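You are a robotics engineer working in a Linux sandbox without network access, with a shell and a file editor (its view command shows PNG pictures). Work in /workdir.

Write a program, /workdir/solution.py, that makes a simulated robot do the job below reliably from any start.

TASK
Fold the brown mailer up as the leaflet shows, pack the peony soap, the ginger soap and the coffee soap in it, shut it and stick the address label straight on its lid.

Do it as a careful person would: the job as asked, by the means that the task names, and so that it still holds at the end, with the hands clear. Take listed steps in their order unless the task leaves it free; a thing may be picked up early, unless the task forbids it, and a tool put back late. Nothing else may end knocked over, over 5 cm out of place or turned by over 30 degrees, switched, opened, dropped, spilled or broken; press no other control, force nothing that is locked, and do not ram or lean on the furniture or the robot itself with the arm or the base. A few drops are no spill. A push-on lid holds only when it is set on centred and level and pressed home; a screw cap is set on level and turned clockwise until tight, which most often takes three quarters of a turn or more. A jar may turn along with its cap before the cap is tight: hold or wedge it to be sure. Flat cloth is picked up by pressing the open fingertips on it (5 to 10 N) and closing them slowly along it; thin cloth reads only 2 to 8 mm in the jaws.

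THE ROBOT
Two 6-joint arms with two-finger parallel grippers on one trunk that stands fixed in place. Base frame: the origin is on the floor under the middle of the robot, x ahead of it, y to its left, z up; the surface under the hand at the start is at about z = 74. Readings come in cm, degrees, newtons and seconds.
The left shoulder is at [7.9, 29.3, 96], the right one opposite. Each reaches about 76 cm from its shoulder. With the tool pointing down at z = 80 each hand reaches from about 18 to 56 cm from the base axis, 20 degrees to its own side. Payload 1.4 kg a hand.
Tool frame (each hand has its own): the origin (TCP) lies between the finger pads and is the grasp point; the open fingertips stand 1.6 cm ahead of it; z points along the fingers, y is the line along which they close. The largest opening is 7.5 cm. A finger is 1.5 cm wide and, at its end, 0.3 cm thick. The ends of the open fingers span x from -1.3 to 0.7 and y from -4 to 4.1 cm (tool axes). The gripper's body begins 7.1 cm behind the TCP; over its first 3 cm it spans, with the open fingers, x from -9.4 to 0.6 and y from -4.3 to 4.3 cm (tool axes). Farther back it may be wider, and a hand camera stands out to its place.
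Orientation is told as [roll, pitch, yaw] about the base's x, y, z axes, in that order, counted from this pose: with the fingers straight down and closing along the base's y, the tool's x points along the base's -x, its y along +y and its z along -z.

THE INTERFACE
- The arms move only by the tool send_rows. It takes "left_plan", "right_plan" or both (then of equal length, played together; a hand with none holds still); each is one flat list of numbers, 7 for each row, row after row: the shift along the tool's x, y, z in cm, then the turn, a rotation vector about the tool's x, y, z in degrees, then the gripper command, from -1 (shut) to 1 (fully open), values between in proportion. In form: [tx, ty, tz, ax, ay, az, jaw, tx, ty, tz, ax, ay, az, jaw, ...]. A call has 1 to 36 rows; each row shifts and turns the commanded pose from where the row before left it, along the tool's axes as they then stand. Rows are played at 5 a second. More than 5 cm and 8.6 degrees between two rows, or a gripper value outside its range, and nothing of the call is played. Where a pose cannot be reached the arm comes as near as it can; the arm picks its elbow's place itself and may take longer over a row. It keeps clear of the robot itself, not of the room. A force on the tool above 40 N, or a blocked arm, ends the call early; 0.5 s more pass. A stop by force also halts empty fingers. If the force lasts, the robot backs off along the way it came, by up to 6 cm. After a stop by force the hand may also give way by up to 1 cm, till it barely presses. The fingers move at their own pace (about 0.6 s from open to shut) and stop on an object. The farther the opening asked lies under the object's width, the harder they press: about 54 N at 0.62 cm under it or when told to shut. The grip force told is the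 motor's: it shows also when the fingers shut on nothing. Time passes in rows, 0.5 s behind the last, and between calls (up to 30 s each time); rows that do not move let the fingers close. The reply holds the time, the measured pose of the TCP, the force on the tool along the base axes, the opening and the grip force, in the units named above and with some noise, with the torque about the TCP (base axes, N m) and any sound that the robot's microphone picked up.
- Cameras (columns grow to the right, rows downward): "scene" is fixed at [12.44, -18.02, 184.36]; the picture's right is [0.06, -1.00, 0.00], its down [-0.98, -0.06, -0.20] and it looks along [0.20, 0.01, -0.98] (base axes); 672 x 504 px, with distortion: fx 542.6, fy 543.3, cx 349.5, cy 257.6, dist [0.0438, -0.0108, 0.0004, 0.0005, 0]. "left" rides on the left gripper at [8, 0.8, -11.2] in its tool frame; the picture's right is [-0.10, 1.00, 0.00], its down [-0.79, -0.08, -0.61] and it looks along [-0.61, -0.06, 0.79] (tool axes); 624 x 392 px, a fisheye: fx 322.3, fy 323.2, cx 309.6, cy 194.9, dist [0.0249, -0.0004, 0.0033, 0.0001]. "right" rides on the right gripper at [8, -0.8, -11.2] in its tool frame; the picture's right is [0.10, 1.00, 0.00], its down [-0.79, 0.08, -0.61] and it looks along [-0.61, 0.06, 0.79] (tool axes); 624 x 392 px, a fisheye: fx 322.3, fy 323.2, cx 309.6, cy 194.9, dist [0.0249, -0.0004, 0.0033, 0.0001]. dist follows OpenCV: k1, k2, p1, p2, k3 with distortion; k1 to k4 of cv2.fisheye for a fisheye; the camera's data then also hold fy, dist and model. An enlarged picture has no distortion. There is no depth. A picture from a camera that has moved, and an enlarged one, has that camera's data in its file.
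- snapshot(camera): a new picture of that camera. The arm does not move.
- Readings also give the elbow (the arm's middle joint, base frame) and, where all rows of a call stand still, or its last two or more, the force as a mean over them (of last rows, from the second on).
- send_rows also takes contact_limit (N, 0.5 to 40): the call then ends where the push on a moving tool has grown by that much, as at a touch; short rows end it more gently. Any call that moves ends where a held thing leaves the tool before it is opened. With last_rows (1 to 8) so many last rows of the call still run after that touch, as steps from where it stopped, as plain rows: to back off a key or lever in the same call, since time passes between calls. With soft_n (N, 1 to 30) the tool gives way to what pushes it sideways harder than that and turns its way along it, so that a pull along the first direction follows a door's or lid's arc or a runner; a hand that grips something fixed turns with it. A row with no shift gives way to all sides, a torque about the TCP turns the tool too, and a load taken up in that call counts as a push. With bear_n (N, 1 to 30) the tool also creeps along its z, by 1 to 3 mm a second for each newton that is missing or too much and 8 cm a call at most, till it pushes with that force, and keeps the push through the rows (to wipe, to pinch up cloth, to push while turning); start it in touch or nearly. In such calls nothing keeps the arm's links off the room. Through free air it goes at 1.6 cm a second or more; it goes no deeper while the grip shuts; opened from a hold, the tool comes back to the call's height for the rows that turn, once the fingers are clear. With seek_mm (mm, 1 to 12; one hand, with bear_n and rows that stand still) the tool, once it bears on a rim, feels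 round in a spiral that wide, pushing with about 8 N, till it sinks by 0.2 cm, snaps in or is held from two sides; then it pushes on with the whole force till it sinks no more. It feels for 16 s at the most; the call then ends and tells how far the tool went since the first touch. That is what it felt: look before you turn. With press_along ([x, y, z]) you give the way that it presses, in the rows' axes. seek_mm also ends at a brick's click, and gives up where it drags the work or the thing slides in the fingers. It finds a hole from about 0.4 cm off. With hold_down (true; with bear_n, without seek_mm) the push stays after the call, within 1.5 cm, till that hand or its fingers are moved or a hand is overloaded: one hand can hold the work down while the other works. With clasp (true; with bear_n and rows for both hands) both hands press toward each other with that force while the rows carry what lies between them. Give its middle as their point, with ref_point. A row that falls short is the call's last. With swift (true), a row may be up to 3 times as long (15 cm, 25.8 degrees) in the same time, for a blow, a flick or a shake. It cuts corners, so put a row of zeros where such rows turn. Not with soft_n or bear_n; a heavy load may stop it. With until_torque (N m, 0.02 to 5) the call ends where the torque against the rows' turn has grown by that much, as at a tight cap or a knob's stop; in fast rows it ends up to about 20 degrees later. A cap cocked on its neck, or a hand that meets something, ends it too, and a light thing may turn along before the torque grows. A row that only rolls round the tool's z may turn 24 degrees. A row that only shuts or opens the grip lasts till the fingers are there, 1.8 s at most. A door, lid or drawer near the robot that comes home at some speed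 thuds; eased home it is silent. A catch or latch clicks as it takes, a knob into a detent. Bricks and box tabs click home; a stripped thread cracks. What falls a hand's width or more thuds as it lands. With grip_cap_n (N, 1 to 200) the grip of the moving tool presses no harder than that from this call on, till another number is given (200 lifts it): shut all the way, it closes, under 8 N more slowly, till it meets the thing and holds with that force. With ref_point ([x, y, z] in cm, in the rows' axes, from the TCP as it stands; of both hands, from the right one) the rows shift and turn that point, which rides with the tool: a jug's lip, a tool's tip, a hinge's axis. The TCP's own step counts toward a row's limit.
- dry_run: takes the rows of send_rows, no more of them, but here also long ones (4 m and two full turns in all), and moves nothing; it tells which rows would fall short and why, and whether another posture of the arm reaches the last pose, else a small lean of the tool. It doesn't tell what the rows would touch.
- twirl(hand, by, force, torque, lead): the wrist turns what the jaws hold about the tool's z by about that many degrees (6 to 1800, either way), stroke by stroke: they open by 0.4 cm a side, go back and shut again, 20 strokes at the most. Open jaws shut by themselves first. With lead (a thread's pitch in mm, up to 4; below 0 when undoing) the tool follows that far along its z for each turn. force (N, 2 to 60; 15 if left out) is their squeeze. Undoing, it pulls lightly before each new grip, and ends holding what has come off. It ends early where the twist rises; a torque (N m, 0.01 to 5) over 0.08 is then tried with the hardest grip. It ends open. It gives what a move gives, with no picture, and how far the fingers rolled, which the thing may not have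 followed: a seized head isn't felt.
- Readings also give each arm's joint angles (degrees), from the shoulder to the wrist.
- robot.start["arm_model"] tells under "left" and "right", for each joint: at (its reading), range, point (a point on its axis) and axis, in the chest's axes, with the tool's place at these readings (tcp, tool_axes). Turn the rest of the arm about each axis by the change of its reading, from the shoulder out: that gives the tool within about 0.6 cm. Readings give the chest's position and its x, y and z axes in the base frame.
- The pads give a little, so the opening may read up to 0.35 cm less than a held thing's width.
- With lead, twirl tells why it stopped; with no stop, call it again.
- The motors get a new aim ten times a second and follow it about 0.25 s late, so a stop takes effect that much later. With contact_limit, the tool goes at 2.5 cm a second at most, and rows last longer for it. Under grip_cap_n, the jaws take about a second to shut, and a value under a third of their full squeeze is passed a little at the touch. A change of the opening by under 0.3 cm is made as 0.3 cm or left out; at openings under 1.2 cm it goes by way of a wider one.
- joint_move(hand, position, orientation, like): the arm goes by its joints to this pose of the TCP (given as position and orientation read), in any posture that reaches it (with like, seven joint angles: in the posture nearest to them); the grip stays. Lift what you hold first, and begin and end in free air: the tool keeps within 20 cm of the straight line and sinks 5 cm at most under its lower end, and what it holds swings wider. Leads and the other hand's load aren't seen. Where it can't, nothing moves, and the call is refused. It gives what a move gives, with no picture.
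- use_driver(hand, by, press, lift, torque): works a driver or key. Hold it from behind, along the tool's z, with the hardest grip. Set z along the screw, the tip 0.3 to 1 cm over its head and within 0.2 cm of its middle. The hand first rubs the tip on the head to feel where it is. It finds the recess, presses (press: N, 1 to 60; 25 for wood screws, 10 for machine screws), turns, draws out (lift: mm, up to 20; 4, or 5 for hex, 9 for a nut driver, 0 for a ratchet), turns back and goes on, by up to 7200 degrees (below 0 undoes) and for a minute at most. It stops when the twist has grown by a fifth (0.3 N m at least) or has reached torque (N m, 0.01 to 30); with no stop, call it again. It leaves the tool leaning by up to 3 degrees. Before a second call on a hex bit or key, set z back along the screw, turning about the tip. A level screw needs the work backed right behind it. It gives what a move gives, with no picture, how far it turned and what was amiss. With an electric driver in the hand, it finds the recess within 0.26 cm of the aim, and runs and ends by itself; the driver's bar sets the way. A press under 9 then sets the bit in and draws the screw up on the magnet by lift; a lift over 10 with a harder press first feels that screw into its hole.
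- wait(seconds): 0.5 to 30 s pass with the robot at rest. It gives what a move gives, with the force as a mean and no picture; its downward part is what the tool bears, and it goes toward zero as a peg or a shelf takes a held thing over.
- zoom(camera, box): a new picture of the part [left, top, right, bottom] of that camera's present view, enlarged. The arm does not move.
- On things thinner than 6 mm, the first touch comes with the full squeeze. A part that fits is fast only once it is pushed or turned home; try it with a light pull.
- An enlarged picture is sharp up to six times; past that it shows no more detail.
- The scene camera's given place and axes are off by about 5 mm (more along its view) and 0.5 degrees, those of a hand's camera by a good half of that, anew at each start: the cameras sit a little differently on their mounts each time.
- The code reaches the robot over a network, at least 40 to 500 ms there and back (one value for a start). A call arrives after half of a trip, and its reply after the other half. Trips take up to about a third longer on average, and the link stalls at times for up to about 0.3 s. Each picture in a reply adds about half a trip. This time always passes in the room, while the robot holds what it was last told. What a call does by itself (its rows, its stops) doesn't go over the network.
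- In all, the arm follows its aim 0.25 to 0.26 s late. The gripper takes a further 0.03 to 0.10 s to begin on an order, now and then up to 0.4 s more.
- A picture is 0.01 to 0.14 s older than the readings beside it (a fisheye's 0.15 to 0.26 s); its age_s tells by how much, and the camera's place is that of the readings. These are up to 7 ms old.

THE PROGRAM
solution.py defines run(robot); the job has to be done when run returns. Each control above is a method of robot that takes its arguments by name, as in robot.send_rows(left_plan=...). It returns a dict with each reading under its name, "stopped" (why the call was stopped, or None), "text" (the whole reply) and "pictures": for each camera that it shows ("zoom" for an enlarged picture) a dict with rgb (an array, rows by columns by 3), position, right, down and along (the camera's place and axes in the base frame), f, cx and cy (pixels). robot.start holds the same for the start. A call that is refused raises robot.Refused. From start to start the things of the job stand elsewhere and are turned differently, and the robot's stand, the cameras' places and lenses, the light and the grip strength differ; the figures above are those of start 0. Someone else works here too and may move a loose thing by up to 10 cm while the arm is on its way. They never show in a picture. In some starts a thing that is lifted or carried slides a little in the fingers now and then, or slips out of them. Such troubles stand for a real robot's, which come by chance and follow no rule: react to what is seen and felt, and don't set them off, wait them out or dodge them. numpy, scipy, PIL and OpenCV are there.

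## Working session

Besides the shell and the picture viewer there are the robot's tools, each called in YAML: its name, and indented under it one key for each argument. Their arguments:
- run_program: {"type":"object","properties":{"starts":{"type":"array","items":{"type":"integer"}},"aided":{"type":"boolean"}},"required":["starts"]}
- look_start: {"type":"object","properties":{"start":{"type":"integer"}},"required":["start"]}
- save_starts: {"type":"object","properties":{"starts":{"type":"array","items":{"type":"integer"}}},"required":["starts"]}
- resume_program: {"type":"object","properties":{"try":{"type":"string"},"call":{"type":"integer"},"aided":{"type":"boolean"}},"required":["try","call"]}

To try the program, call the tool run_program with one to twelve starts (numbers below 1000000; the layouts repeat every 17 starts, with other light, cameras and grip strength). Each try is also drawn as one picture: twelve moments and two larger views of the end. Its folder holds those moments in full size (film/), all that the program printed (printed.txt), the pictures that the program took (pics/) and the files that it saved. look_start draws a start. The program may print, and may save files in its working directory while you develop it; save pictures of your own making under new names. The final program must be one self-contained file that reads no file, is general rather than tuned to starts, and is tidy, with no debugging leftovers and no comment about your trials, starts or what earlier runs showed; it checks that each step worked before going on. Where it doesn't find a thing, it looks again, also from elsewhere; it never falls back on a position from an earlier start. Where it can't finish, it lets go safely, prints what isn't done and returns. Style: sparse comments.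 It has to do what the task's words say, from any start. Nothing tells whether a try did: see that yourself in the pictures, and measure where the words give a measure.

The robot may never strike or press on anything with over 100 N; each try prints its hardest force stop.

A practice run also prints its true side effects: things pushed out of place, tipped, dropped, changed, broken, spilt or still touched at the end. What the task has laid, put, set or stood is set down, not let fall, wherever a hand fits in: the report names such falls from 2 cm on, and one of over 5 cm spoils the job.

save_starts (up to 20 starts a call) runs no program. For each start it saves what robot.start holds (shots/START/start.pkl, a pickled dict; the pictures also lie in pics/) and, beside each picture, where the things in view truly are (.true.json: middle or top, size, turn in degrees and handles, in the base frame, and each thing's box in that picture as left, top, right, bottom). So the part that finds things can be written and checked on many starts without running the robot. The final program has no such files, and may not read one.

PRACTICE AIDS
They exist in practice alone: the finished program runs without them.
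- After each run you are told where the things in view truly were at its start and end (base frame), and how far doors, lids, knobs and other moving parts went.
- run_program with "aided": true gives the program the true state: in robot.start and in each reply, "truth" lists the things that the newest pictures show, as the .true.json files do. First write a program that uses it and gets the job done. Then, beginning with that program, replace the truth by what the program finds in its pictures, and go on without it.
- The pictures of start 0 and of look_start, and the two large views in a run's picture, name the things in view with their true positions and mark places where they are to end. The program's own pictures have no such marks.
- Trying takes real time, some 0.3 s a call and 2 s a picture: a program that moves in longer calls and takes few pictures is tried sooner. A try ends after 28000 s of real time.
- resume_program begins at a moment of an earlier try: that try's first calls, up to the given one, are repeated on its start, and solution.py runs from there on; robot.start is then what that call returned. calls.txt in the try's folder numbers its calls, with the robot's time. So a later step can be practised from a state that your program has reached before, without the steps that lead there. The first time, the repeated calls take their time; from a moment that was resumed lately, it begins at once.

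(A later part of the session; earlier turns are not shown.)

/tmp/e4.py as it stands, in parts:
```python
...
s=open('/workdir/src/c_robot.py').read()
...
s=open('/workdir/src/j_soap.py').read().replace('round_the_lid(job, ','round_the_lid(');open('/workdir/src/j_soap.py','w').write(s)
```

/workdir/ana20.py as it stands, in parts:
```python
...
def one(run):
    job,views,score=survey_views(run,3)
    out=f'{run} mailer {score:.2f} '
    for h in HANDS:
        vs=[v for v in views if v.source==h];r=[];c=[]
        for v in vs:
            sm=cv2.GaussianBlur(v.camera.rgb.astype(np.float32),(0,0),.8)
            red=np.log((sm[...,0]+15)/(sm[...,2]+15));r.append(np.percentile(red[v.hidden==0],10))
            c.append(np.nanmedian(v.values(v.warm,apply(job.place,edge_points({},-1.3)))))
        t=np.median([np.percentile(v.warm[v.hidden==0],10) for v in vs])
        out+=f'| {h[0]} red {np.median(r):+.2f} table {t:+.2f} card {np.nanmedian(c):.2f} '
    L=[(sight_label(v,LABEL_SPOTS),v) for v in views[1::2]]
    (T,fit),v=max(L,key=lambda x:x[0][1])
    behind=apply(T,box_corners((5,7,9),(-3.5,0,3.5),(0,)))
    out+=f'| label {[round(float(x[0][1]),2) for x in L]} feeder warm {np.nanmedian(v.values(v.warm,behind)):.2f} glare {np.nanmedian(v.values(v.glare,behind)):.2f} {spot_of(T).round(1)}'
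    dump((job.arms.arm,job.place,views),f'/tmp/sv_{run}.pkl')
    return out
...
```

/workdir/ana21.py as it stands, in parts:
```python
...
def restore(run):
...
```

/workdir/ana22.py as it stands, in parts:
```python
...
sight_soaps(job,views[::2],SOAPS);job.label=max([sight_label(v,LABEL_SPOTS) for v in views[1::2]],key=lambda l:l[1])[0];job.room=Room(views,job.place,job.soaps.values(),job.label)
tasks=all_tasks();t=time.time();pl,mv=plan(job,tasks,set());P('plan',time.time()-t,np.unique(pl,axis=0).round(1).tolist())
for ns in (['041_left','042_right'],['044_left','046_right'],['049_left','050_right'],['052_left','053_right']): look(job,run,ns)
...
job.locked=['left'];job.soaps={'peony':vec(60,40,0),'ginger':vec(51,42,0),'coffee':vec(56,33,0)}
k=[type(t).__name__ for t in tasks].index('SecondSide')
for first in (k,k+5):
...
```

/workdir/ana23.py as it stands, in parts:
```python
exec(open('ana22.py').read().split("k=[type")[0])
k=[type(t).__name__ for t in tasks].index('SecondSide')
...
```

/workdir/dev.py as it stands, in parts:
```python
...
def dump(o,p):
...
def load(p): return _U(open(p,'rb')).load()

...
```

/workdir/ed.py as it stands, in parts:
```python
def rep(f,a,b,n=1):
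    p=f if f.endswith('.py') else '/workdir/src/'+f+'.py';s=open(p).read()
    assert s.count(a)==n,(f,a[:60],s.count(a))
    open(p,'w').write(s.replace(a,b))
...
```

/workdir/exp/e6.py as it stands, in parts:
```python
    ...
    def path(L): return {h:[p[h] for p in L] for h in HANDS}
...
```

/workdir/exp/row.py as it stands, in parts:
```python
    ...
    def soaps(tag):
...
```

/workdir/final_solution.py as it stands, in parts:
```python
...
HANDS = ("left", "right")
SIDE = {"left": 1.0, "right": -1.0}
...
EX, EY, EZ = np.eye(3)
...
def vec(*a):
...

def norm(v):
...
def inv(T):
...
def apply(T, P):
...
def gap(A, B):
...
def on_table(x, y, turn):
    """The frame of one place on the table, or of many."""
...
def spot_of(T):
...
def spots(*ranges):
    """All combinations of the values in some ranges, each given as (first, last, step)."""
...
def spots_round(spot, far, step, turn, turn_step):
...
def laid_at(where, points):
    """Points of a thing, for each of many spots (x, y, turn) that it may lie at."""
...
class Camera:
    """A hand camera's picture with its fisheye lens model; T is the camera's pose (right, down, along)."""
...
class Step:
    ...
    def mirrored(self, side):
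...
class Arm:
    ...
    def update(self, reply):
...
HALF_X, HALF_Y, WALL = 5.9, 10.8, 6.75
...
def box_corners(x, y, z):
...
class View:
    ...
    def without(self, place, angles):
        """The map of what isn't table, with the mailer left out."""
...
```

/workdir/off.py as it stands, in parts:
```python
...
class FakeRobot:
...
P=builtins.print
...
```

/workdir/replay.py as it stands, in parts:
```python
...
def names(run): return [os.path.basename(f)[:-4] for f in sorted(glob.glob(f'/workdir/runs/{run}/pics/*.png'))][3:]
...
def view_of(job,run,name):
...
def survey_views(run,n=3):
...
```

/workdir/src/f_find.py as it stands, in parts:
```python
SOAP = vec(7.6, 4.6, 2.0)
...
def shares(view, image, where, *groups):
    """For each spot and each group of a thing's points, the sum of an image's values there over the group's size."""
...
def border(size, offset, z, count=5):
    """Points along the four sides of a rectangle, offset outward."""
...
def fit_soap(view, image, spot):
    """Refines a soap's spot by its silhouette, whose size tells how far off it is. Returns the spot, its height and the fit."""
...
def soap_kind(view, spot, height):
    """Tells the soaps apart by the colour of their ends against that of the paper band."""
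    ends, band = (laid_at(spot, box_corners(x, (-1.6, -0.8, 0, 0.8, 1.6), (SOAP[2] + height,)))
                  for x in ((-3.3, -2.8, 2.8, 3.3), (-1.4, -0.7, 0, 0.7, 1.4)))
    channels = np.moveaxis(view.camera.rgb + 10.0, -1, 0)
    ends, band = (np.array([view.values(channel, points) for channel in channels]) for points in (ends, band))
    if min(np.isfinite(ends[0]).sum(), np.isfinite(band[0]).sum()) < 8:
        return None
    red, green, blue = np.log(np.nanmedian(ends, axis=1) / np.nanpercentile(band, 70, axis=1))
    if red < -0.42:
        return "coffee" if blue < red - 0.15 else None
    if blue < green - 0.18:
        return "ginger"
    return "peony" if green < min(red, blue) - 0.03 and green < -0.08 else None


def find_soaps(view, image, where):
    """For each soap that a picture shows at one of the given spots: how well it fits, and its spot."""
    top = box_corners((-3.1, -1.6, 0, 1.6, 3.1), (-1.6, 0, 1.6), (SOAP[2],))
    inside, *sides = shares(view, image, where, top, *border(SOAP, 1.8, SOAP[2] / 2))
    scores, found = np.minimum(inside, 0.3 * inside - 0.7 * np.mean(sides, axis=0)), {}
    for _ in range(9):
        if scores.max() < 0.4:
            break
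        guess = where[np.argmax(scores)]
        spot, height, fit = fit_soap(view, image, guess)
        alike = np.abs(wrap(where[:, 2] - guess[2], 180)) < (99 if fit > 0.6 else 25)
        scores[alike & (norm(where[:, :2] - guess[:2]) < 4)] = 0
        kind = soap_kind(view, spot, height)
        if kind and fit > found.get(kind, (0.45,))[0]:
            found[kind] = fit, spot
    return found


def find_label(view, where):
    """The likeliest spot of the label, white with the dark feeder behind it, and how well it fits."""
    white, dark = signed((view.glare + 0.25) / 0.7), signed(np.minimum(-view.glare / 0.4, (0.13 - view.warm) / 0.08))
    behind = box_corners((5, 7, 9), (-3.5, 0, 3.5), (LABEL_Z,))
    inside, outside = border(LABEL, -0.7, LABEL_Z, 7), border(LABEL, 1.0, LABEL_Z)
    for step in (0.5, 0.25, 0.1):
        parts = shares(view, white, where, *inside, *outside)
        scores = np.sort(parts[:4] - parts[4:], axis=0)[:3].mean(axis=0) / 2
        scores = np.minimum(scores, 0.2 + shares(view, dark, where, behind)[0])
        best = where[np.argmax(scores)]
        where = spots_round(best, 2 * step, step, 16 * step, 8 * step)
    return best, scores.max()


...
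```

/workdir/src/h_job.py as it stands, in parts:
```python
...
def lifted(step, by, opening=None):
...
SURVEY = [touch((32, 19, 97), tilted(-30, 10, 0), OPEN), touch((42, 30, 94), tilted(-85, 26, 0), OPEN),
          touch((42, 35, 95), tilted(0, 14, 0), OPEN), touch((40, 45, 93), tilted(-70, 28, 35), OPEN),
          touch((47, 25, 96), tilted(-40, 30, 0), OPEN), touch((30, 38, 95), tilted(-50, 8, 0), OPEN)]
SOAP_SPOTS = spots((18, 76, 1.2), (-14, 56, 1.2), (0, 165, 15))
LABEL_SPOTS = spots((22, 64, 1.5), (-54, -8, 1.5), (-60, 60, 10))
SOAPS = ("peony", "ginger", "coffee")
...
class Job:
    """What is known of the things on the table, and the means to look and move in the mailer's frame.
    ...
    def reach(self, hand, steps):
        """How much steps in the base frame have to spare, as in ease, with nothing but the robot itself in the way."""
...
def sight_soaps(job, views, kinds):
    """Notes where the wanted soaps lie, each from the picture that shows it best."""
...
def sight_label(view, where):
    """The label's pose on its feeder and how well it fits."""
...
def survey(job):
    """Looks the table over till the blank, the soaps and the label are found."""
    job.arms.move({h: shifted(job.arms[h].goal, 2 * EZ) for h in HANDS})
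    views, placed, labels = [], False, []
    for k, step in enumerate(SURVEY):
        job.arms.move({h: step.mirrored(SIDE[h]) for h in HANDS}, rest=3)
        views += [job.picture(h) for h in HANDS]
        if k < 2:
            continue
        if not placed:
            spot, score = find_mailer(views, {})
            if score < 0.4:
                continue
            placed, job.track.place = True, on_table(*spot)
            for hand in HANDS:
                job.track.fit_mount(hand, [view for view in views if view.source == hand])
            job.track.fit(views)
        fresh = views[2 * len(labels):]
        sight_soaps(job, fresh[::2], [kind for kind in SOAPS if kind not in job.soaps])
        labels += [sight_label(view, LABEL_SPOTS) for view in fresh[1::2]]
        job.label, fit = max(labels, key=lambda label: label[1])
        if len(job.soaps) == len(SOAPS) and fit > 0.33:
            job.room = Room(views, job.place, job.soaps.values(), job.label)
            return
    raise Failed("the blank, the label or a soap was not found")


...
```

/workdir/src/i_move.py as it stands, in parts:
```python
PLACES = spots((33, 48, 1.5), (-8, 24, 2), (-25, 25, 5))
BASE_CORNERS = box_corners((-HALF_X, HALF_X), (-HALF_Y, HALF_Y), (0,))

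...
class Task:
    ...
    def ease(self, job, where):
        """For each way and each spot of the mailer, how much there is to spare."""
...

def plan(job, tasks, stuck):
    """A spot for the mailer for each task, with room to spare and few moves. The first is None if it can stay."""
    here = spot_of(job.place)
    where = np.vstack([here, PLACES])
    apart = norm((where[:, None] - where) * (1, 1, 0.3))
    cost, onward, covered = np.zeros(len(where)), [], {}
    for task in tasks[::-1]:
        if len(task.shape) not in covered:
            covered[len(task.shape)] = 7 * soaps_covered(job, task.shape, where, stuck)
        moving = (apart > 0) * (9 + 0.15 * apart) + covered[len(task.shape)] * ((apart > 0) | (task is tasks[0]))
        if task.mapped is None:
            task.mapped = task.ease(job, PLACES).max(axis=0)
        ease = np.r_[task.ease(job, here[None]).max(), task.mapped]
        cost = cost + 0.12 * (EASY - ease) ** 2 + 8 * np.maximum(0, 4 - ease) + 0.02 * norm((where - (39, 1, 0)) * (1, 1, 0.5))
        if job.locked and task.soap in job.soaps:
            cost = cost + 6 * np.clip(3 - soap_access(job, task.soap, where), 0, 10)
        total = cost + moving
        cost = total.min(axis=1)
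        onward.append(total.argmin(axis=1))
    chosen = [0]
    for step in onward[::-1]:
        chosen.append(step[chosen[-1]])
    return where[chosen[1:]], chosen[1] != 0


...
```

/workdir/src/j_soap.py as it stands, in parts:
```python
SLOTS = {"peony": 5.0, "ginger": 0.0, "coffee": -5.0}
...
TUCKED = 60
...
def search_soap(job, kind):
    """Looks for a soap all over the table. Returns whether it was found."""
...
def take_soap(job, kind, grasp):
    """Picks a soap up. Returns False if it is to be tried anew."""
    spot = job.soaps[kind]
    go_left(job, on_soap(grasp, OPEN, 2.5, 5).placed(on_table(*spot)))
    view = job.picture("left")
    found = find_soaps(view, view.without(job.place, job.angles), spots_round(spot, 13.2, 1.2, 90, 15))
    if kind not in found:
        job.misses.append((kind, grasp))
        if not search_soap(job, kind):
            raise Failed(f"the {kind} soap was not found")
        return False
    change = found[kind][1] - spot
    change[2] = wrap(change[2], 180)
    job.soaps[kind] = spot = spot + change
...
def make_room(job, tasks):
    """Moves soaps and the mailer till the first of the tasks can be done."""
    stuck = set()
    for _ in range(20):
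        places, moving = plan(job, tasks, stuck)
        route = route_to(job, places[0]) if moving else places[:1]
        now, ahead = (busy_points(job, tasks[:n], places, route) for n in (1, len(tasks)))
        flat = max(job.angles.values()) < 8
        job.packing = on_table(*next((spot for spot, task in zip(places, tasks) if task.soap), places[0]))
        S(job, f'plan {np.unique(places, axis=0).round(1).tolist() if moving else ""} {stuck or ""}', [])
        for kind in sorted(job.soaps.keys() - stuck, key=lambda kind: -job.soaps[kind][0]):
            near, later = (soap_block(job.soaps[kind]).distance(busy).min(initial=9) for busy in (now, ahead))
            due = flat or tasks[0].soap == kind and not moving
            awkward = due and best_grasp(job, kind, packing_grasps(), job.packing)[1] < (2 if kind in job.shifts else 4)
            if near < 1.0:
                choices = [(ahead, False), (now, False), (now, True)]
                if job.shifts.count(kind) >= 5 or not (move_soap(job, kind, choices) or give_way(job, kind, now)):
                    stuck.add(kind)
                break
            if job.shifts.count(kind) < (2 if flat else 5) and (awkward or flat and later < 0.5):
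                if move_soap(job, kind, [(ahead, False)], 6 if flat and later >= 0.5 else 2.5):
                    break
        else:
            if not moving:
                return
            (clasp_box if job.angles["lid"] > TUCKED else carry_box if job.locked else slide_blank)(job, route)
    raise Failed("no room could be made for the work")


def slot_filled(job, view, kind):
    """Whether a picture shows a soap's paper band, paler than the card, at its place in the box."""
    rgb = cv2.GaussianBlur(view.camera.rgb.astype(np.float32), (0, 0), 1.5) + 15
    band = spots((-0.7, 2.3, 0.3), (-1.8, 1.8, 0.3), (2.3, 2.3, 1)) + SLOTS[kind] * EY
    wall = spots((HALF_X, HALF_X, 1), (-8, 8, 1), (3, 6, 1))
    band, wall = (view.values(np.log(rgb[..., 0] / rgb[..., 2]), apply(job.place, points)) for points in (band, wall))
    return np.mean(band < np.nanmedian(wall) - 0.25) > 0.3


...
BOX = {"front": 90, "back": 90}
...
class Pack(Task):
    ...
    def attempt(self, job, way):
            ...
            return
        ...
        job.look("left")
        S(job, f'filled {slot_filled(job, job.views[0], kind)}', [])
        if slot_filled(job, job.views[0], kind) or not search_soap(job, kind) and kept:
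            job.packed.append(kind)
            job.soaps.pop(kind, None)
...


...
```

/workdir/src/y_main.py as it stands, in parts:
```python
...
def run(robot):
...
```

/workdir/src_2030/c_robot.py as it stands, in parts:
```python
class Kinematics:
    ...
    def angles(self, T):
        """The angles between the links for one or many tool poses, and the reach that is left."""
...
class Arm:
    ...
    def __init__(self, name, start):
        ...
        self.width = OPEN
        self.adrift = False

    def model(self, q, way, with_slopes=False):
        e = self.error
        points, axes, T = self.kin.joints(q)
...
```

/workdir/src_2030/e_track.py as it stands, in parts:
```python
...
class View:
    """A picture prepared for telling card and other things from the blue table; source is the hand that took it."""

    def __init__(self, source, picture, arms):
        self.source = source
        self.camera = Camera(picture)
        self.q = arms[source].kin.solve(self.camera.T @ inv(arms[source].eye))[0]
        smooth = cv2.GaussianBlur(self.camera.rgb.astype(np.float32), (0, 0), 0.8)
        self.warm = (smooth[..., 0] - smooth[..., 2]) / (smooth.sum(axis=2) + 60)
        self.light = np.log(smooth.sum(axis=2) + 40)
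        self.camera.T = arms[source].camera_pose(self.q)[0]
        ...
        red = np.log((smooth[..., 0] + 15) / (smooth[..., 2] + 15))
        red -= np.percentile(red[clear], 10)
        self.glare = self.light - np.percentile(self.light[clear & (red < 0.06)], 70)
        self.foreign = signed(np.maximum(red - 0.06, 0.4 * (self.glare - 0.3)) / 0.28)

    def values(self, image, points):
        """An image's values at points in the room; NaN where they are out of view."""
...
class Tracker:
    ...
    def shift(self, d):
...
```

View /tmp/b.png

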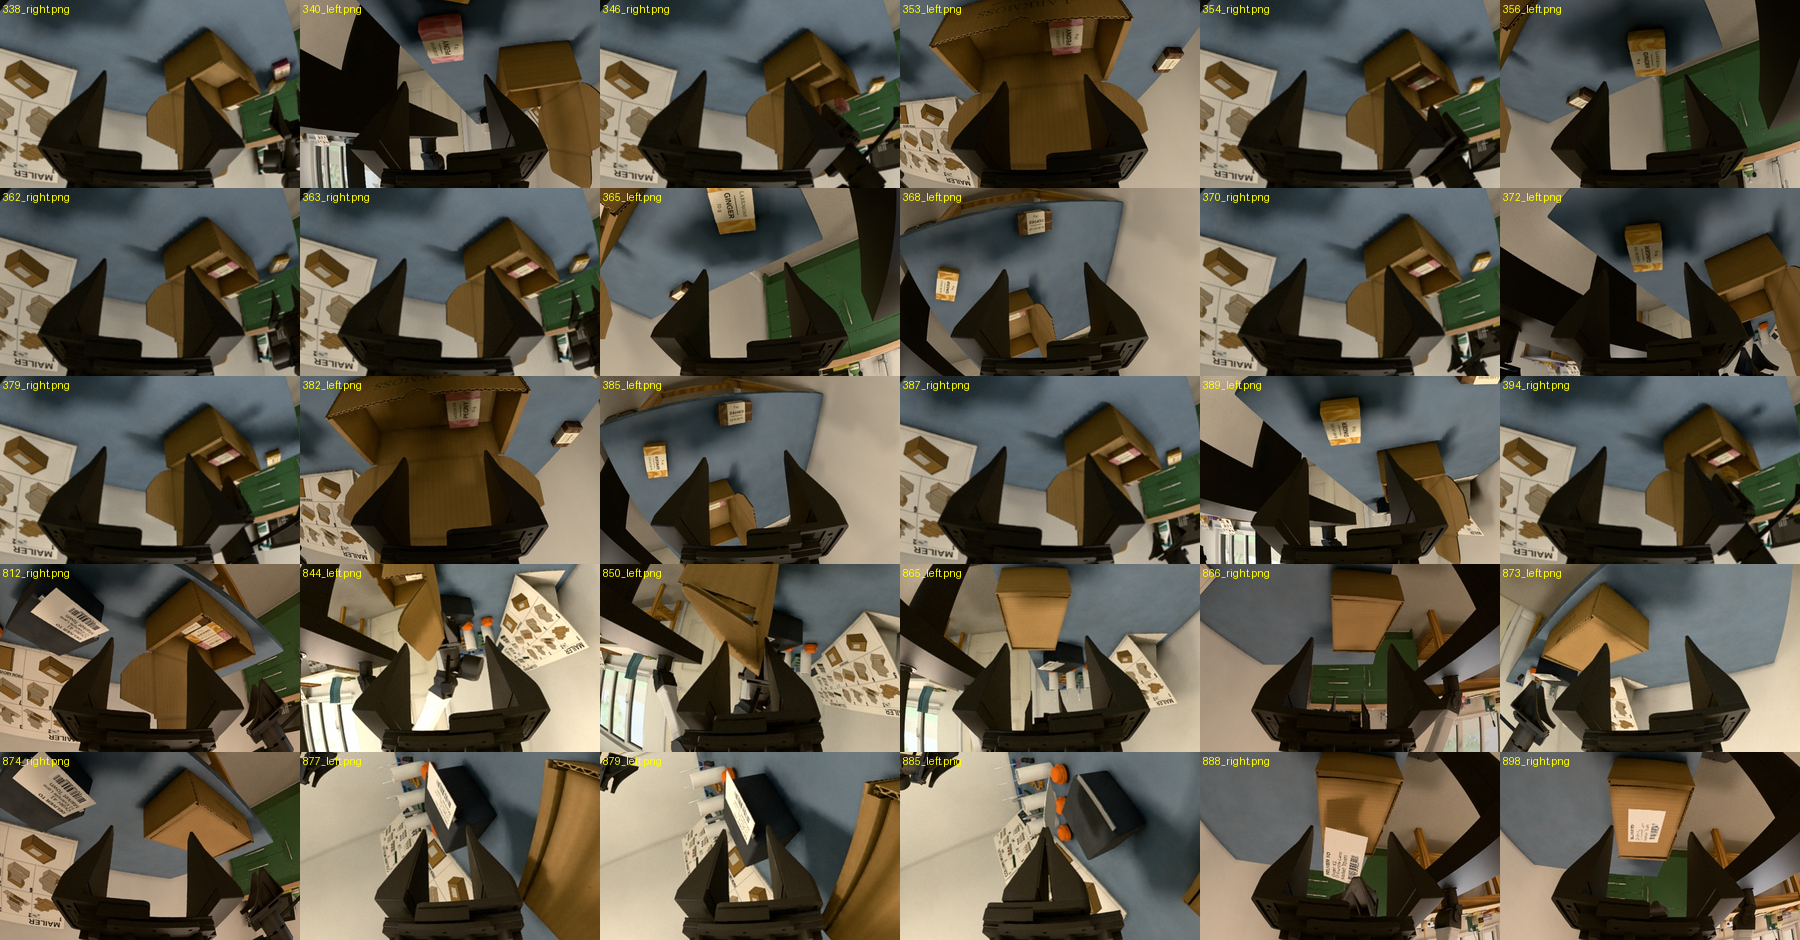

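```bash
cd /workdir && cat ed.py && cat > /tmp/e1.py <<'EOF'
def rep(f,a,b):
    p='/workdir/src/'+f;s=open(p).read();assert s.count(a)==1,(f,a,s.count(a));open(p,'w').write(s.replace(a,b))
rep('e_track.py','''    """A picture prepared for telling card and other things from the blue table; source is the hand that took it."""

''','''    """A picture prepared for telling card and other things from the blue table; source is the hand that took it."""

    TABLE_RED = -0.13

''')
rep('e_track.py','''        self.warm = (smooth[..., 0] - smooth[..., 2]) / (smooth.sum(axis=2) + 60)
        self.light''','''        self.light''')
rep('e_track.py','''        red -= np.percentile(red[clear], 10)
''','''        # Each camera's colour cast is taken from the table in its first pictures.
        casts = arms[source].casts
        casts.append(np.percentile(red[clear], 10))
        balanced = smooth * np.float32(np.exp((self.TABLE_RED - np.median(casts[:3])) * vec(0.65, 0, -0.65)))
        self.warm = (balanced[..., 0] - balanced[..., 2]) / (balanced.sum(axis=2) + 60)
        red -= casts[-1]
''')
rep('c_robot.py','''        self.adrift = False

    def model''','''        self.adrift = False
        self.casts = []

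    def model''')
rep('f_find.py','''def find_soaps(view, image, where):''','''def find_soaps(view, image, where, least=0.4):''')
rep('f_find.py','''        if scores.max() < 0.4:
            break''','''        if scores.max() < least:
            break''')
rep('f_find.py','(0.13 - view.warm) / 0.08','(0.14 - view.warm) / 0.08')
rep('j_soap.py','spots_round(spot, 13.2, 1.2, 90, 15))','spots_round(spot, 13.2, 1.2, 90, 15), 0.2)')
rep('j_soap.py','''    """Whether a picture shows a soap's paper band, paler than the card, at its place in the box."""
    rgb = cv2.GaussianBlur(view.camera.rgb.astype(np.float32), (0, 0), 1.5) + 15
    band = spots((-0.7, 2.3, 0.3), (-1.8, 1.8, 0.3), (2.3, 2.3, 1)) + SLOTS[kind] * EY
    wall = spots((HALF_X, HALF_X, 1), (-8, 8, 1), (3, 6, 1))
    band, wall = (view.values(np.log(rgb[..., 0] / rgb[..., 2]), apply(job.place, points)) for points in (band, wall))
    return np.mean(band < np.nanmedian(wall) - 0.25) > 0.3
''','''    """Whether a picture shows a soap's paper band, printed and paler than the card, at its place in the box."""
    rgb = cv2.GaussianBlur(view.camera.rgb.astype(np.float32), (0, 0), 1.5) + 15
    red = np.log(rgb[..., 0] / rgb[..., 2])
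    ink = cv2.morphologyEx(cv2.GaussianBlur(view.light, (0, 0), 0.8), cv2.MORPH_BLACKHAT, np.ones((9, 9)))
    band = apply(job.place, spots((-0.7, 2.3, 0.3), (-1.8, 1.8, 0.3), (2.3, 2.3, 1)) + SLOTS[kind] * EY)
    wall = apply(job.place, spots((HALF_X, HALF_X, 1), (-8, 8, 1), (3, 6, 1)))
    pale = view.values(red, band) < np.nanmedian(view.values(red, wall)) - 0.25
    return pale.mean() > 0.3 and np.mean(view.values(ink, band) > 0.05) > 0.2
''')
rep('j_soap.py','''        S(job, f'filled {slot_filled(job, job.views[0], kind)}', [])
        if slot_filled(job, job.views[0], kind) or not search_soap(job, kind) and kept:
''','''        seen = slot_filled(job, job.views[0], kind)
        S(job, f'filled {seen} kept {kept}', [])
        if seen and kept or not search_soap(job, kind) and (seen or kept):
''')
rep('j_soap.py','''    stuck = set()
    for _ in range(20):
        places, moving = plan(job, tasks, stuck)
''','''    stuck, lead, toll = set(), np.zeros(3), MOVE_COST
    for _ in range(30):
        places, moving = plan(job, tasks, stuck, toll)
''')
rep('j_soap.py','''            (clasp_box if job.angles["lid"] > TUCKED else carry_box if job.locked else slide_blank)(job, route)
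''','''            shift = clasp_box if job.angles["lid"] > TUCKED else carry_box if job.locked else slide_blank
            shift(job, route + np.linspace(0, lead, len(route)))
            miss = places[0] - spot_of(job.place)
            # After a near miss, aim off by it and be less ready to move again.
            if norm(miss * (1, 1, 0.3)) < 2:
                lead, toll = np.clip(lead + 0.8 * miss, (-1, -1, -3), (1, 1, 3)), 1.6 * toll
''')
rep('i_move.py','''def plan(job, tasks, stuck):
    """A spot for the mailer for each task, with room to spare and few moves. The first is None if it can stay."""
''','''def plan(job, tasks, stuck, toll):
    """A spot for the mailer for each task, with room to spare and few moves, and whether to move now, which costs toll."""
''')
rep('i_move.py','''        moving = (apart > 0) * (9 + 0.15 * apart) + covered[len(task.shape)] * ((apart > 0) | (task is tasks[0]))
''','''        moving = (apart > 0) * ((toll if task is tasks[0] else MOVE_COST) + 0.15 * apart)
        moving += covered[len(task.shape)] * ((apart > 0) | (task is tasks[0]))
''')
rep('i_move.py','''BASE_CORNERS =''','''MOVE_COST = 9.0
BASE_CORNERS =''')
EOF
python3 /tmp/e1.py && sed -i 's/n=3):/n=3):/' replay.py && sed -i "s/job,views,score=survey_views(run,3)/job,views,score=survey_views(run,3 if '72' not in run else 6)/; s/{\[round(float(x\[0\]\[1\]),2) for x in L\]}/{[round(float(x[0][1]),2) for x in L]}/" ana20.py && time OMP_NUM_THREADS=1 OPENBLAS_NUM_THREADS=1 python3 ana20.py | cut -c1-220
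```

```text
def rep(f,a,b,n=1):
    p=f if f.endswith('.py') else '/workdir/src/'+f+'.py';s=open(p).read()
    assert s.count(a)==n,(f,a[:60],s.count(a))
    open(p,'w').write(s.replace(a,b))
def between(f,a,b,new):
    p=f if f.endswith('.py') else '/workdir/src/'+f+'.py';s=open(p).read()
    i=s.index(a);j=s.index(b,i) if b else len(s)
    open(p,'w').write(s[:i]+new+s[j:])
098_start52 mailer 1.62 | l red -0.27 table -0.03 card 0.20 | r red -0.18 table -0.04 card 0.20 | label [0.97, 0.53, 0.87] feeder warm 0.03 glare -0.63 [ 48.5 -31.1 -23.6]
098_start53 mailer 1.66 | l red -0.17 table -0.04 card 0.20 | r red -0.17 table -0.04 card 0.19 | label [0.84, 0.39, 0.43] feeder warm 0.03 glare -0.57 [ 38.1 -21.2  -0.9]
098_start54 mailer 2.20 | l red -0.17 table -0.04 card 0.20 | r red -0.16 table -0.04 card 0.20 | label [0.88, 0.5, 0.34] feeder warm 0.02 glare -0.76 [ 38.5 -25.2  -8.2]
098_start55 mailer 2.61 | l red -0.17 table -0.04 card 0.19 | r red -0.18 table -0.04 card 0.19 | label [0.37, 0.91, 0.66] feeder warm 0.02 glare -0.67 [ 54.5 -25.    0.4]
098_start56 mailer 3.00 | l red -0.05 table -0.04 card 0.22 | r red -0.08 table -0.04 card 0.21 | label [0.22, 0.47, 0.15] feeder warm 0.04 glare -0.38 [ 29.9 -21.8  -5.3]
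098_start57 mailer 2.71 | l red -0.08 table -0.04 card 0.19 | r red -0.12 table -0.04 card 0.19 | label [0.96, 0.46, 0.87] feeder warm 0.02 glare -0.53 [ 43.5 -31.5  -4.4]
098_start58 mailer 2.40 | l red -0.06 table -0.04 card 0.19 | r red -0.11 table -0.04 card 0.19 | label [0.1, 0.69, 0.05] feeder warm 0.03 glare -1.51 [ 33.  -31.2 -15.3]
098_start59 mailer 2.79 | l red -0.07 table -0.04 card 0.19 | r red -0.07 table -0.04 card 0.19 | label [0.44, 0.75, 0.77] feeder warm 0.03 glare -0.53 [ 43.7 -26.2 -19.3]
098_start60 mailer 3.15 | l red -0.09 table -0.04 card 0.20 | r red -0.13 table -0.04 card 0.20 | label [0.79, 0.65, 0.78] feeder warm 0.04 glare -0.67 [ 43.2 -24.5 -36.6]
098_start61 mailer 1.84 | l red -0.15 table -0.04 card 0.20 | r red -0.23 table -0.04 card 0.20 | label [0.23, 0.01, 0.19] feeder warm 0.02 glare -0.61 [ 38.  -39.4   3.1]
098_start62 mailer 2.03 | l red -0.26 table -0.03 card 0.19 | r red -0.26 table -0.03 card 0.19 | label [0.34, 0.52, 0.07] feeder warm 0.01 glare -0.42 [ 37.2 -25.9 -16.3]
098_start63 mailer 2.58 | l red -0.10 table -0.04 card 0.19 | r red -0.11 table -0.04 card 0.19 | label [0.08, 0.06, 0.13] feeder warm 0.04 glare -0.83 [ 37.8 -39.1  22.6]
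099_start64 mailer 3.05 | l red -0.15 table -0.04 card 0.20 | r red -0.19 table -0.04 card 0.20 | label [0.78, 0.9, 0.89] feeder warm 0.02 glare -0.65 [ 50.4 -27.7  19.9]
099_start65 mailer 2.13 | l red -0.10 table -0.04 card 0.20 | r red -0.03 table -0.04 card 0.19 | label [0.73, 0.44, 0.75] feeder warm 0.03 glare -0.46 [ 43.8 -18.8 -32.8]
099_start66 mailer 2.30 | l red -0.08 table -0.04 card 0.20 | r red -0.05 table -0.04 card 0.19 | label [0.35, 0.53, 0.08] feeder warm 0.03 glare -0.45 [ 35.7 -25.9  -5.2]
099_start67 mailer 2.75 | l red -0.15 table -0.04 card 0.21 | r red -0.07 table -0.04 card 0.19 | label [0.85, 0.44, 0.89] feeder warm 0.03 glare -0.57 [ 43.5 -31.   -4.7]
099_start68 mailer 1.99 | l red -0.13 table -0.04 card 0.21 | r red -0.20 table -0.04 card 0.21 | label [0.09, 0.0, 0.01] feeder warm 0.22 glare 0.10 [ 34.8 -23.2  21.9]
099_start69 mailer 1.61 | l red -0.08 table -0.04 card 0.19 | r red -0.08 table -0.04 card 0.19 | label [0.96, 0.51, 0.86] feeder warm 0.04 glare -0.64 [ 48.4 -31.1 -23.5]
099_start70 mailer 1.74 | l red -0.19 table -0.04 card 0.20 | r red -0.18 table -0.04 card 0.19 | label [0.79, 0.38, 0.46] feeder warm 0.02 glare -0.51 [ 38.1 -21.2  -0.9]
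099_start71 mailer 2.11 | l red -0.11 table -0.04 card 0.20 | r red -0.08 table -0.04 card 0.19 | label [0.59, 0.36, 0.38] feeder warm 0.05 glare -0.84 [ 38.3 -25.2  -8.1]
099_start72 mailer 2.61 | l red -0.11 table -0.04 card 0.21 | r red +0.04 table -0.04 card 0.20 | label [0.35, 0.92, 0.66, 0.63, 0.82, 0.13] feeder warm 0.04 glare -0.69 [ 54.4 -25.    0.5]
099_start73 mailer 2.69 | l red -0.14 table -0.04 card 0.21 | r red -0.13 table -0.04 card 0.19 | label [0.21, 0.46, 0.07] feeder warm 0.03 glare -0.35 [ 29.7 -21.8  -5.3]
099_start74 mailer 2.38 | l red -0.15 table -0.04 card 0.19 | r red -0.08 table -0.04 card 0.19 | label [0.91, 0.31, 0.88] feeder warm 0.02 glare -0.53 [ 43.5 -31.4  -4.5]
real	0m47.690s
user	1m24.178s
sys	0m6.307s
```

```bash
cd /workdir && cat > ana28.py <<'EOF'
import replay,off
from replay import *
import multiprocessing as mp,re
base=off.pic
VAR={'plain':(1,1,1),'warm':(1.1,1,.88),'cool':(.9,1,1.12),'dark':(.65,.65,.65),'bright':(1.35,1.35,1.35),'green':(.95,1.08,.95),'pink':(1.04,.93,1.04)}
def one(run):
    s=int(run.split('start')[1]);job=Job(FakeRobot(s));N=names(run);n=0
    while n<6 and 'left' in N[2*n] and 'right' in N[2*n+1] and gap(Camera(base(run,N[2*n])).T@inv(job.arms['left'].eye),SURVEY[n].T)[0]<4: n+=1
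    out=f'{s} n{n}';ref=None
    for name,g in VAR.items():
        def pic2(r,x):
            p=base(r,x);p['rgb']=np.uint8(np.clip(p['rgb']*np.array(g),0,255));return p
        replay.pic=pic2
        job,views,score=survey_views(run,n)
        sight_soaps(job,views[:6:2],SOAPS)
        for v in views[6::2]: sight_soaps(job,[v],[k for k in SOAPS if k not in job.soaps])
        T,fit=max([sight_label(v,LABEL_SPOTS) for v in views[1::2]],key=lambda l:l[1])
        now=dict(job.soaps,label=spot_of(T),mailer=spot_of(job.place));ref=ref or now
        bad=[k+('?' if k not in now else '!') for k in (*SOAPS,'label','mailer') if k not in now or k in ref and norm(now[k][:2]-ref[k][:2])>2.5]
        out+=f' | {name} {fit:.2f} {" ".join(bad)}'
    return out
runs=[f'098_start{s}' for s in (52,56,58,61,62,63)]+[f'099_start{s}' for s in (65,66,67,68,70,72)]
with mp.Pool(2) as p:
    for o in p.imap(one,runs): P(o,flush=True)
EOF
time OMP_NUM_THREADS=1 OPENBLAS_NUM_THREADS=1 python3 ana28.py
```

```text
52 n3 | plain 0.97  | warm 0.97  | cool 0.95  | dark 0.97  | bright 0.86  | green 0.97  | pink 0.97 
56 n4 | plain 0.47  | warm 0.48  | cool 0.49  | dark 0.47  | bright 0.49 peony? | green 0.49  | pink 0.49 
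58 n3 | plain 0.69  | warm 0.69  | cool 0.68  | dark 0.68  | bright 0.68 peony? | green 0.69  | pink 0.69 
61 n6 | plain 0.89  | warm 0.90  | cool 0.89  | dark 0.88  | bright 0.87  | green 0.89  | pink 0.89 
62 n4 | plain 0.51  | warm 0.51  | cool 0.48  | dark 0.50  | bright 0.29 peony? ginger! | green 0.50  | pink 0.51 
63 n4 | plain 0.34  | warm 0.34  | cool 0.34  | dark 0.34  | bright 0.34  | green 0.34  | pink 0.34 
65 n3 | plain 0.75  | warm 0.75  | cool 0.76  | dark 0.75  | bright 0.76 peony? | green 0.75  | pink 0.75 
66 n3 | plain 0.53  | warm 0.54  | cool 0.54  | dark 0.53  | bright 0.53  | green 0.54  | pink 0.55 
67 n4 | plain 0.89  | warm 0.89  | cool 0.89  | dark 0.88  | bright 0.89  | green 0.89  | pink 0.89 
68 n4 | plain 0.71  | warm 0.71  | cool 0.72  | dark 0.71  | bright 0.71  | green 0.71  | pink 0.71 
70 n4 | plain 0.79  | warm 0.80  | cool 0.77  | dark 0.78  | bright 0.79 peony? | green 0.79  | pink 0.78 
72 n6 | plain 0.92  | warm 0.92  | cool 0.92  | dark 0.92  | bright 0.91  | green 0.92  | pink 0.92 
real	5m0.589s
user	9m8.308s
sys	0m21.215s
```

```bash
cd /workdir && cat > ana29.py <<'EOF'
from ana21 import *
rows=[]
for run in [r[8:-4] for r in sorted(glob.glob('/tmp/sv_*'))]:
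    job,views=restore(run)
    for v in views[::2]:
        rgb0=v.camera.rgb
        for kind,(fit,spot) in find_soaps(v,v.without(job.place,job.angles),SOAP_SPOTS).items():
            for g in (1,1.15,1.35):
                v.camera.rgb=np.uint8(np.clip(rgb0*float(g),0,255))
                ends, band = (laid_at(spot, box_corners(x, (-1.6, -0.8, 0, 0.8, 1.6), (SOAP[2],))) for x in ((-3.3, -2.8, 2.8, 3.3), (-1.4, -0.7, 0, 0.7, 1.4)))
                ch = np.moveaxis(v.camera.rgb + 10.0, -1, 0)
                e,b = (np.array([v.values(c, p) for c in ch]) for p in (ends, band))
                rows.append((run,kind,g,np.nanmedian(e,axis=1),np.nanpercentile(b,70,axis=1),soap_kind(v,spot,0),np.median(job.arms['left'].casts[:3])))
            v.camera.rgb=rgb0
pickle.dump(rows,open('/tmp/kinds.pkl','wb'))
for kind in SOAPS:
    for g in (1,1.15,1.35):
        R=[r for r in rows if r[1]==kind and r[2]==g];L=np.array([np.log(r[3]/r[4]) for r in R]);E=np.log([r[3] for r in R])
        P(kind,g,len(R),'wrong',sum(r[5]!=kind for r in R),'rgb min',L.min(0).round(2),'max',L.max(0).round(2),'b-g',np.percentile(L[:,2]-L[:,1],[0,100]).round(2),'r-g',np.percentile(L[:,0]-L[:,1],[0,100]).round(2),'| own b-g',np.percentile(E[:,2]-E[:,1],[0,100]).round(2),'r-g',np.percentile(E[:,0]-E[:,1],[0,100]).round(2),'band max',np.max([r[4] for r in R],0).round())
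EOF
time python3 ana29.py
```

```text
peony 1 22 wrong 0 rgb min [-0.29 -0.52 -0.42] max [ 0.   -0.17 -0.07] b-g [0.09 0.15] r-g [0.17 0.3 ] | own b-g [-0.13 -0.01] r-g [0.27 0.37] band max [265. 265. 218.]
peony 1.15 22 wrong 3 rgb min [-0.3  -0.52 -0.42] max [ 0.   -0.14 -0.07] b-g [-0.04  0.15] r-g [0.14 0.31] | own b-g [-0.13 -0.02] r-g [0.14 0.37] band max [265. 265. 249.]
peony 1.35 22 wrong 9 rgb min [-0.25 -0.53 -0.43] max [ 0.    0.   -0.07] b-g [-0.1   0.15] r-g [0.   0.29] | own b-g [-0.13 -0.01] r-g [0.   0.38] band max [265. 265. 265.]
ginger 1 39 wrong 1 rgb min [-0.19 -0.38 -1.01] max [-0.   -0.13 -0.3 ] b-g [-0.7  -0.17] r-g [0.13 0.25] | own b-g [-0.95 -0.4 ] r-g [0.23 0.39] band max [265. 260. 209.]
ginger 1.15 39 wrong 1 rgb min [-0.19 -0.38 -1.04] max [ 0.   -0.12 -0.31] b-g [-0.72 -0.18] r-g [0.12 0.34] | own b-g [-0.98 -0.4 ] r-g [0.12 0.39] band max [265. 265. 238.]
ginger 1.35 39 wrong 0 rgb min [-0.11 -0.35 -1.06] max [ 0.    0.   -0.31] b-g [-0.76 -0.27] r-g [0.   0.35] | own b-g [-1.   -0.41] r-g [0.   0.35] band max [265. 265. 265.]
coffee 1 55 wrong 7 rgb min [-0.95 -1.14 -1.48] max [-0.48 -0.59 -0.42] b-g [-0.39  0.19] r-g [-0.14  0.31] | own b-g [-0.66 -0.03] r-g [-0.1   0.39] band max [265. 264. 219.]
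coffee 1.15 55 wrong 7 rgb min [-0.96 -1.16 -1.52] max [-0.35 -0.53 -0.42] b-g [-0.41  0.19] r-g [-0.11  0.35] | own b-g [-0.68 -0.03] r-g [-0.11  0.4 ] band max [265. 265. 250.]
coffee 1.35 55 wrong 8 rgb min [-0.87 -1.16 -1.56] max [-0.2  -0.38 -0.43] b-g [-0.51  0.08] r-g [-0.11  0.37] | own b-g [-0.71 -0.03] r-g [-0.11  0.41] band max [265. 265. 265.]
real	0m52.486s
user	0m50.821s
sys	0m1.254s
```

```bash
cd /workdir && cat > /tmp/e2.py <<'EOF'
import sys;sys.path.insert(0,'/workdir')
from ed import *
rep('f_find','''    red, green, blue = np.log(np.nanmedian(ends, axis=1) / np.nanpercentile(band, 70, axis=1))
''','''    ends = np.log(np.nanmedian(ends, axis=1))
    red, green, blue = ends - np.log(np.nanpercentile(band, 70, axis=1))
''')
rep('f_find','''    return "peony" if green < min(red, blue) - 0.03 and green < -0.08 else None
''','''    pink = green < blue - 0.03 or ends[2] > ends[1] - 0.22
    return "peony" if pink and green < min(red, 0) - 0.08 else None
''')
rep('h_job','''    for k, step in enumerate(SURVEY):
''','''    for k, step in enumerate(SURVEY + [lifted(step, vec(-3, 5, 3)) for step in SURVEY]):
''')
EOF
python3 /tmp/e2.py && cat > ana30.py <<'EOF'
from ana21 import *
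import types
job,views=restore('099_start67')
P('reach',[[round(job.reach(h,[s.mirrored(SIDE[h])]),1) for s in SURVEY+[lifted(s,vec(-3,5,3)) for s in SURVEY]] for h in HANDS])
D=pickle.load(open('/tmp/slots.pkl','rb'));res={}
for run,n,rgb,T,hidden,place in D:
    if abs(apply(inv(place),T[:3,3])[1]-2)>4: continue
    v=view_of(job,run,n);v.camera.T=T;v.hidden=hidden
    res.setdefault(run[9:],[]).append(''.join('X' if slot_filled(types.SimpleNamespace(place=place),v,k) else '-' for k in SOAPS))
for k,v in res.items(): P(k,*v,end=' | ')
P()
arm,place,angles,room=load('/tmp/j67.pkl')
for h in HANDS: arm[h].casts=job.arms[h].casts
job.arms.arm=arm;rng=np.random.default_rng(0)
for n in ('343_left','351_left','358_left'):
    v=view_of(job,'099_start67',n);im=v.without(place,angles)
    G=[vec(24.8,36.3,98)+rng.normal(size=3)*(1,1,6) for _ in range(8)]
    for least in (.4,.2):
        F=[find_soaps(v,im,spots_round(g,13.2,1.2,90,15),least) for g in G]
        P(n,least,[(list(f),f['peony'][1].round(1).tolist()) if 'peony' in f else '-' for f in F][:3],sum('peony' in f for f in F))
EOF
time python3 ana30.py
```

```text
reach [[np.float64(18.5), np.float64(37.4), np.float64(25.5), np.float64(30.0), np.float64(44.6), np.float64(21.8), np.float64(8.9), np.float64(28.2), np.float64(19.1), np.float64(19.7), np.float64(39.4), np.float64(12.1)], [np.float64(18.7), np.float64(40.2), np.float64(25.6), np.float64(32.9), np.float64(44.9), np.float64(22.1), np.float64(8.9), np.float64(31.0), np.float64(19.3), np.float64(22.7), np.float64(39.7), np.float64(12.1)]]
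52 X-- XX- XXX XXX | 53 X-- XX- XXX XXX | 54 X-- XX- XXX XXX | 55 X-- XX- XXX XXX | 56 X-- XX- XXX XXX | 57 X-- XX- XXX XXX | 58 X-- XX- XXX XXX | 59 X-- XX- XXX XXX | 60 X-- XX- XXX XXX | 61 X-- XX- XXX XXX | 62 X-- XX- XXX XXX | 63 X-- XX- XXX XXX | 64 X-- XX- XXX XXX | 65 X-- XX- XXX XXX | 66 X-- XX- XXX XXX | 67 --- -X- -XX -XX | 68 X-- X-- XX- XXX XXX | 69 X-- XX- XXX XXX | 70 X-- XX- XXX XXX | 71 X-- XX- XXX XXX | 73 X-- XX- XXX XXX | 74 X-- XX- XXX XXX | 
343_left 0.4 [(['peony'], [24.5, 36.1, 98.7]), (['peony'], [24.5, 36.3, 97.8]), (['peony'], [24.5, 36.2, 98.0])] 6
343_left 0.2 [(['peony'], [24.5, 36.1, 98.7]), (['peony'], [24.5, 36.3, 97.8]), (['peony'], [24.5, 36.2, 98.0])] 7
351_left 0.4 ['-', '-', '-'] 1
351_left 0.2 [(['peony'], [24.7, 34.3, 97.4]), '-', (['peony'], [24.8, 34.5, 96.9])] 4
358_left 0.4 [(['peony'], [24.5, 36.5, 98.5]), (['peony'], [24.5, 36.2, 98.1]), (['peony'], [24.6, 36.2, 97.9])] 8
358_left 0.2 [(['peony'], [24.5, 36.5, 98.5]), (['peony'], [24.5, 36.2, 98.1]), (['peony'], [24.6, 36.2, 97.9])] 8
real	0m41.321s
user	0m39.282s
sys	0m1.807s
```

```bash
cd /workdir && cat > ana31.py <<'EOF'
from ana21 import *
job,views=restore('099_start67')
arm,place,angles,room=load('/tmp/j67.pkl')
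for h in HANDS: arm[h].casts=job.arms[h].casts
job.arms.arm=arm;rng=np.random.default_rng(1)
for n in ('343_left','351_left'):
  v=view_of(job,'099_start67',n);im=v.without(place,angles)
  for _ in range(5):
    g=vec(24.8,36.3,98)+rng.normal(size=3)*(1,1,6);where=spots_round(g,13.2,1.2,90,15)
    top = box_corners((-3.1, -1.6, 0, 1.6, 3.1), (-1.6, 0, 1.6), (SOAP[2],))
    inside, *sides = shares(v, im, where, top, *border(SOAP, 1.8, SOAP[2] / 2))
    sc=np.minimum(inside, 0.3 * inside - 0.7 * np.mean(sides, axis=0));i=np.argmax(sc);j=np.argmin(norm((where-(24.5,36.3,98))*(1,1,.1)))
    s,h,f=fit_soap(v,im,where[i]);s2,h2,f2=fit_soap(v,im,where[j])
    P(n,'cand',where[i].round(1),round(sc[i],2),'->',s.round(1),round(h,1),round(f,2),soap_kind(v,s,h),'| true cand',round(sc[j],2),np.array(sides)[:,j].round(1),'->',s2.round(1),round(h2,1),round(f2,2),soap_kind(v,s2,h2))
EOF
python3 ana31.py
```

```text
343_left cand [ 25.1  37.1 100. ] 0.64 -> [24.5 36.1 98.1] 0.9 0.79 None | true cand 0.33 [-0.2  0.3  0.7 -1. ] -> [24.5 36.3 98. ] 0.7 0.78 peony
343_left cand [24.7 37.2 85.7] 0.67 -> [24.5 36.1 98.5] 0.9 0.79 None | true cand 0.54 [-0.4 -1.   1.  -1. ] -> [24.5 36.2 98.5] 0.8 0.79 peony
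343_left cand [ 25.5  35.7 130.2] 0.58 -> [ 24.4  37.2 100.4] -0.3 0.57 peony | true cand 0.55 [-1.  -0.4  1.  -1. ] -> [24.6 36.2 98.3] 0.8 0.8 peony
343_left cand [25.1 36.3 86.3] 0.62 -> [24.5 36.2 97.9] 0.8 0.79 peony | true cand 0.62 [-0.8 -1.   1.  -1. ] -> [24.5 36.3 98.1] 0.7 0.78 peony
343_left cand [25.3 37.3 95.1] 0.62 -> [24.6 36.2 98.2] 0.8 0.79 peony | true cand 0.31 [-0.4  0.4  1.  -1. ] -> [24.6 36.3 98.6] 0.8 0.79 peony
351_left cand [24.2 37.5 96.2] 0.59 -> [24.5 36.3 98.2] 0.8 0.75 None | true cand 0.47 [-0.4 -0.6  1.  -1. ] -> [24.5 36.3 98.2] 0.8 0.75 peony
351_left cand [25.2 37.2 98. ] 0.65 -> [24.5 36.2 98. ] 0.9 0.76 None | true cand 0.31 [ 0. -0.  1. -1.] -> [24.5 36.1 98. ] 0.9 0.76 None
351_left cand [24.5 37.6 89. ] 0.57 -> [24.6 36.1 97.8] 0.9 0.76 None | true cand 0.53 [-0.6 -0.7  1.  -1. ] -> [24.5 36.1 98.4] 0.9 0.75 None
351_left cand [24.5 36.8 97. ] 0.65 -> [24.6 36.1 97.8] 0.9 0.76 None | true cand 0.65 [-1. -1.  1. -1.] -> [24.6 36.1 97.8] 0.9 0.76 None
351_left cand [25.6 36.5 54.3] 0.55 -> [25.3 36.7 83. ] 0.6 0.33 None | true cand 0.54 [-0.6 -0.8  1.  -1. ] -> [24.5 36.1 97.3] 0.9 0.76 None
```

```bash
cd /workdir && cat > /tmp/e3.py <<'EOF'
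import sys;sys.path.insert(0,'/workdir')
from ed import *
rep('f_find','''def find_soaps(view, image, where, least=0.4):
    """For each soap that a picture shows at one of the given spots: how well it fits, and its spot."""
''','''def find_soaps(view, image, where, known=()):
    """For each soap that a picture shows at one of the given spots: how well it fits, and its spot.

    Where a shadow spoils its colour, a soap is told by the known pairs of kind and spot.
    """
''')
rep('f_find','scores.max() < least','scores.max() < 0.4')
rep('f_find','''        kind = soap_kind(view, spot, height)
''','''        lying_there = (kind for kind, place in known if fit > 0.6 and norm(place[:2] - spot[:2]) < 2.5)
        kind = soap_kind(view, spot, height) or next(lying_there, None)
''')
rep('j_soap','spots_round(spot, 13.2, 1.2, 90, 15), 0.2)','spots_round(spot, 13.2, 1.2, 90, 15), job.soaps.items())')
rep('/workdir/ana30.py','''    for least in (.4,.2):
        F=[find_soaps(v,im,spots_round(g,13.2,1.2,90,15),least) for g in G]
        P(n,least,[(list(f),f['peony'][1].round(1).tolist()) if 'peony' in f else '-' for f in F][:3],sum('peony' in f for f in F))''','''    F=[find_soaps(v,im,spots_round(g,13.2,1.2,90,15),[('peony',g)]) for g in G]
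    P(n,[f['peony'][1].round(1).tolist() if 'peony' in f else '-' for f in F])''')
EOF
python3 /tmp/e3.py && python3 ana30.py | tail -3; cat > ana32.py <<'EOF'
exec(open('ana22.py').read().split("k=[type")[0].replace('plan(job,tasks,set())','plan(job,tasks,set(),MOVE_COST)'))
import off
k=[type(t).__name__ for t in tasks].index('SecondSide');rng=np.random.default_rng(0)
def fake(job,route):
    job.track.place=on_table(*(route[-1]+(.45,.25,.65)+rng.normal(size=3)*(.12,.1,.35)));P('   aim',route[-1].round(1),'landed',spot_of(job.place).round(1))
off.carry_box=fake
job.locked=['left','right'];job.soaps={'x':vec(90,90,0)};job.shifts=['x']*9;job.track.angles.update(BOX)
for _ in range(3):
    job.track.place=on_table(45,14,-10);P('TuckIn');make_room(job,tasks[k+5:]);P('  ease',tasks[k+5].ease(job,spot_of(job.place)[None]).max().round(1))
EOF
python3 ana32.py; grep -n "job.soaps" src/i_move.py
```

```text
343_left [[24.5, 36.1, 98.7], [24.5, 36.3, 97.8], [24.5, 36.2, 98.0], [24.5, 36.1, 97.8], [24.6, 36.3, 98.7], [24.5, 36.2, 98.8], [24.5, 36.1, 98.0], [24.5, 36.2, 98.1]]
351_left [[24.5, 36.1, 98.5], [24.4, 36.1, 98.2], [24.5, 36.3, 97.8], [24.5, 36.2, 97.8], [24.5, 37.0, 98.0], [24.5, 36.3, 97.8], [24.5, 36.2, 97.3], [24.5, 36.1, 97.9]]
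358_left [[24.5, 36.5, 98.5], [24.5, 36.2, 98.1], [24.6, 36.2, 97.9], [24.5, 36.2, 98.2], [24.5, 36.2, 98.4], [24.5, 36.5, 97.8], [24.6, 36.2, 98.4], [24.6, 36.0, 98.6]]
plan 12.259259223937988 [[42.0, 6.0, -5.0], [42.0, 8.0, -15.0], [42.0, 8.0, 0.0], [43.5, 18.0, 0.0], [46.5, 9.2, 23.8], [46.5, 16.0, -25.0]]
[46.471  9.356 23.811] [ 0.296 -0.561  1.792  1.211  0.636 -0.704] [ 0.54   0.027  1.186 -2.124 -1.617  2.521]
TuckIn
   aim [42.  6. -5.] landed [42.5  6.2 -4.1]
   aim [41.6  5.8 -5.7] landed [42.1  6.  -4.9]
  ease -4.9
TuckIn
   aim [42.  6. -5.] landed [42.6  6.3 -4.6]
   aim [41.5  5.7 -5.3] landed [41.8  5.9 -4.7]
  ease -3.1
TuckIn
   aim [42.  6. -5.] landed [42.2  6.2 -4.8]
   aim [41.9  5.8 -5.2] landed [42.2  6.  -4.6]
   aim [41.7  5.8 -5.5] landed [42.2  6.2 -4.9]
  ease -6.5
35:                   for kind, spot in job.soaps.items()], axis=0)
53:        if job.locked and task.soap in job.soaps:
```

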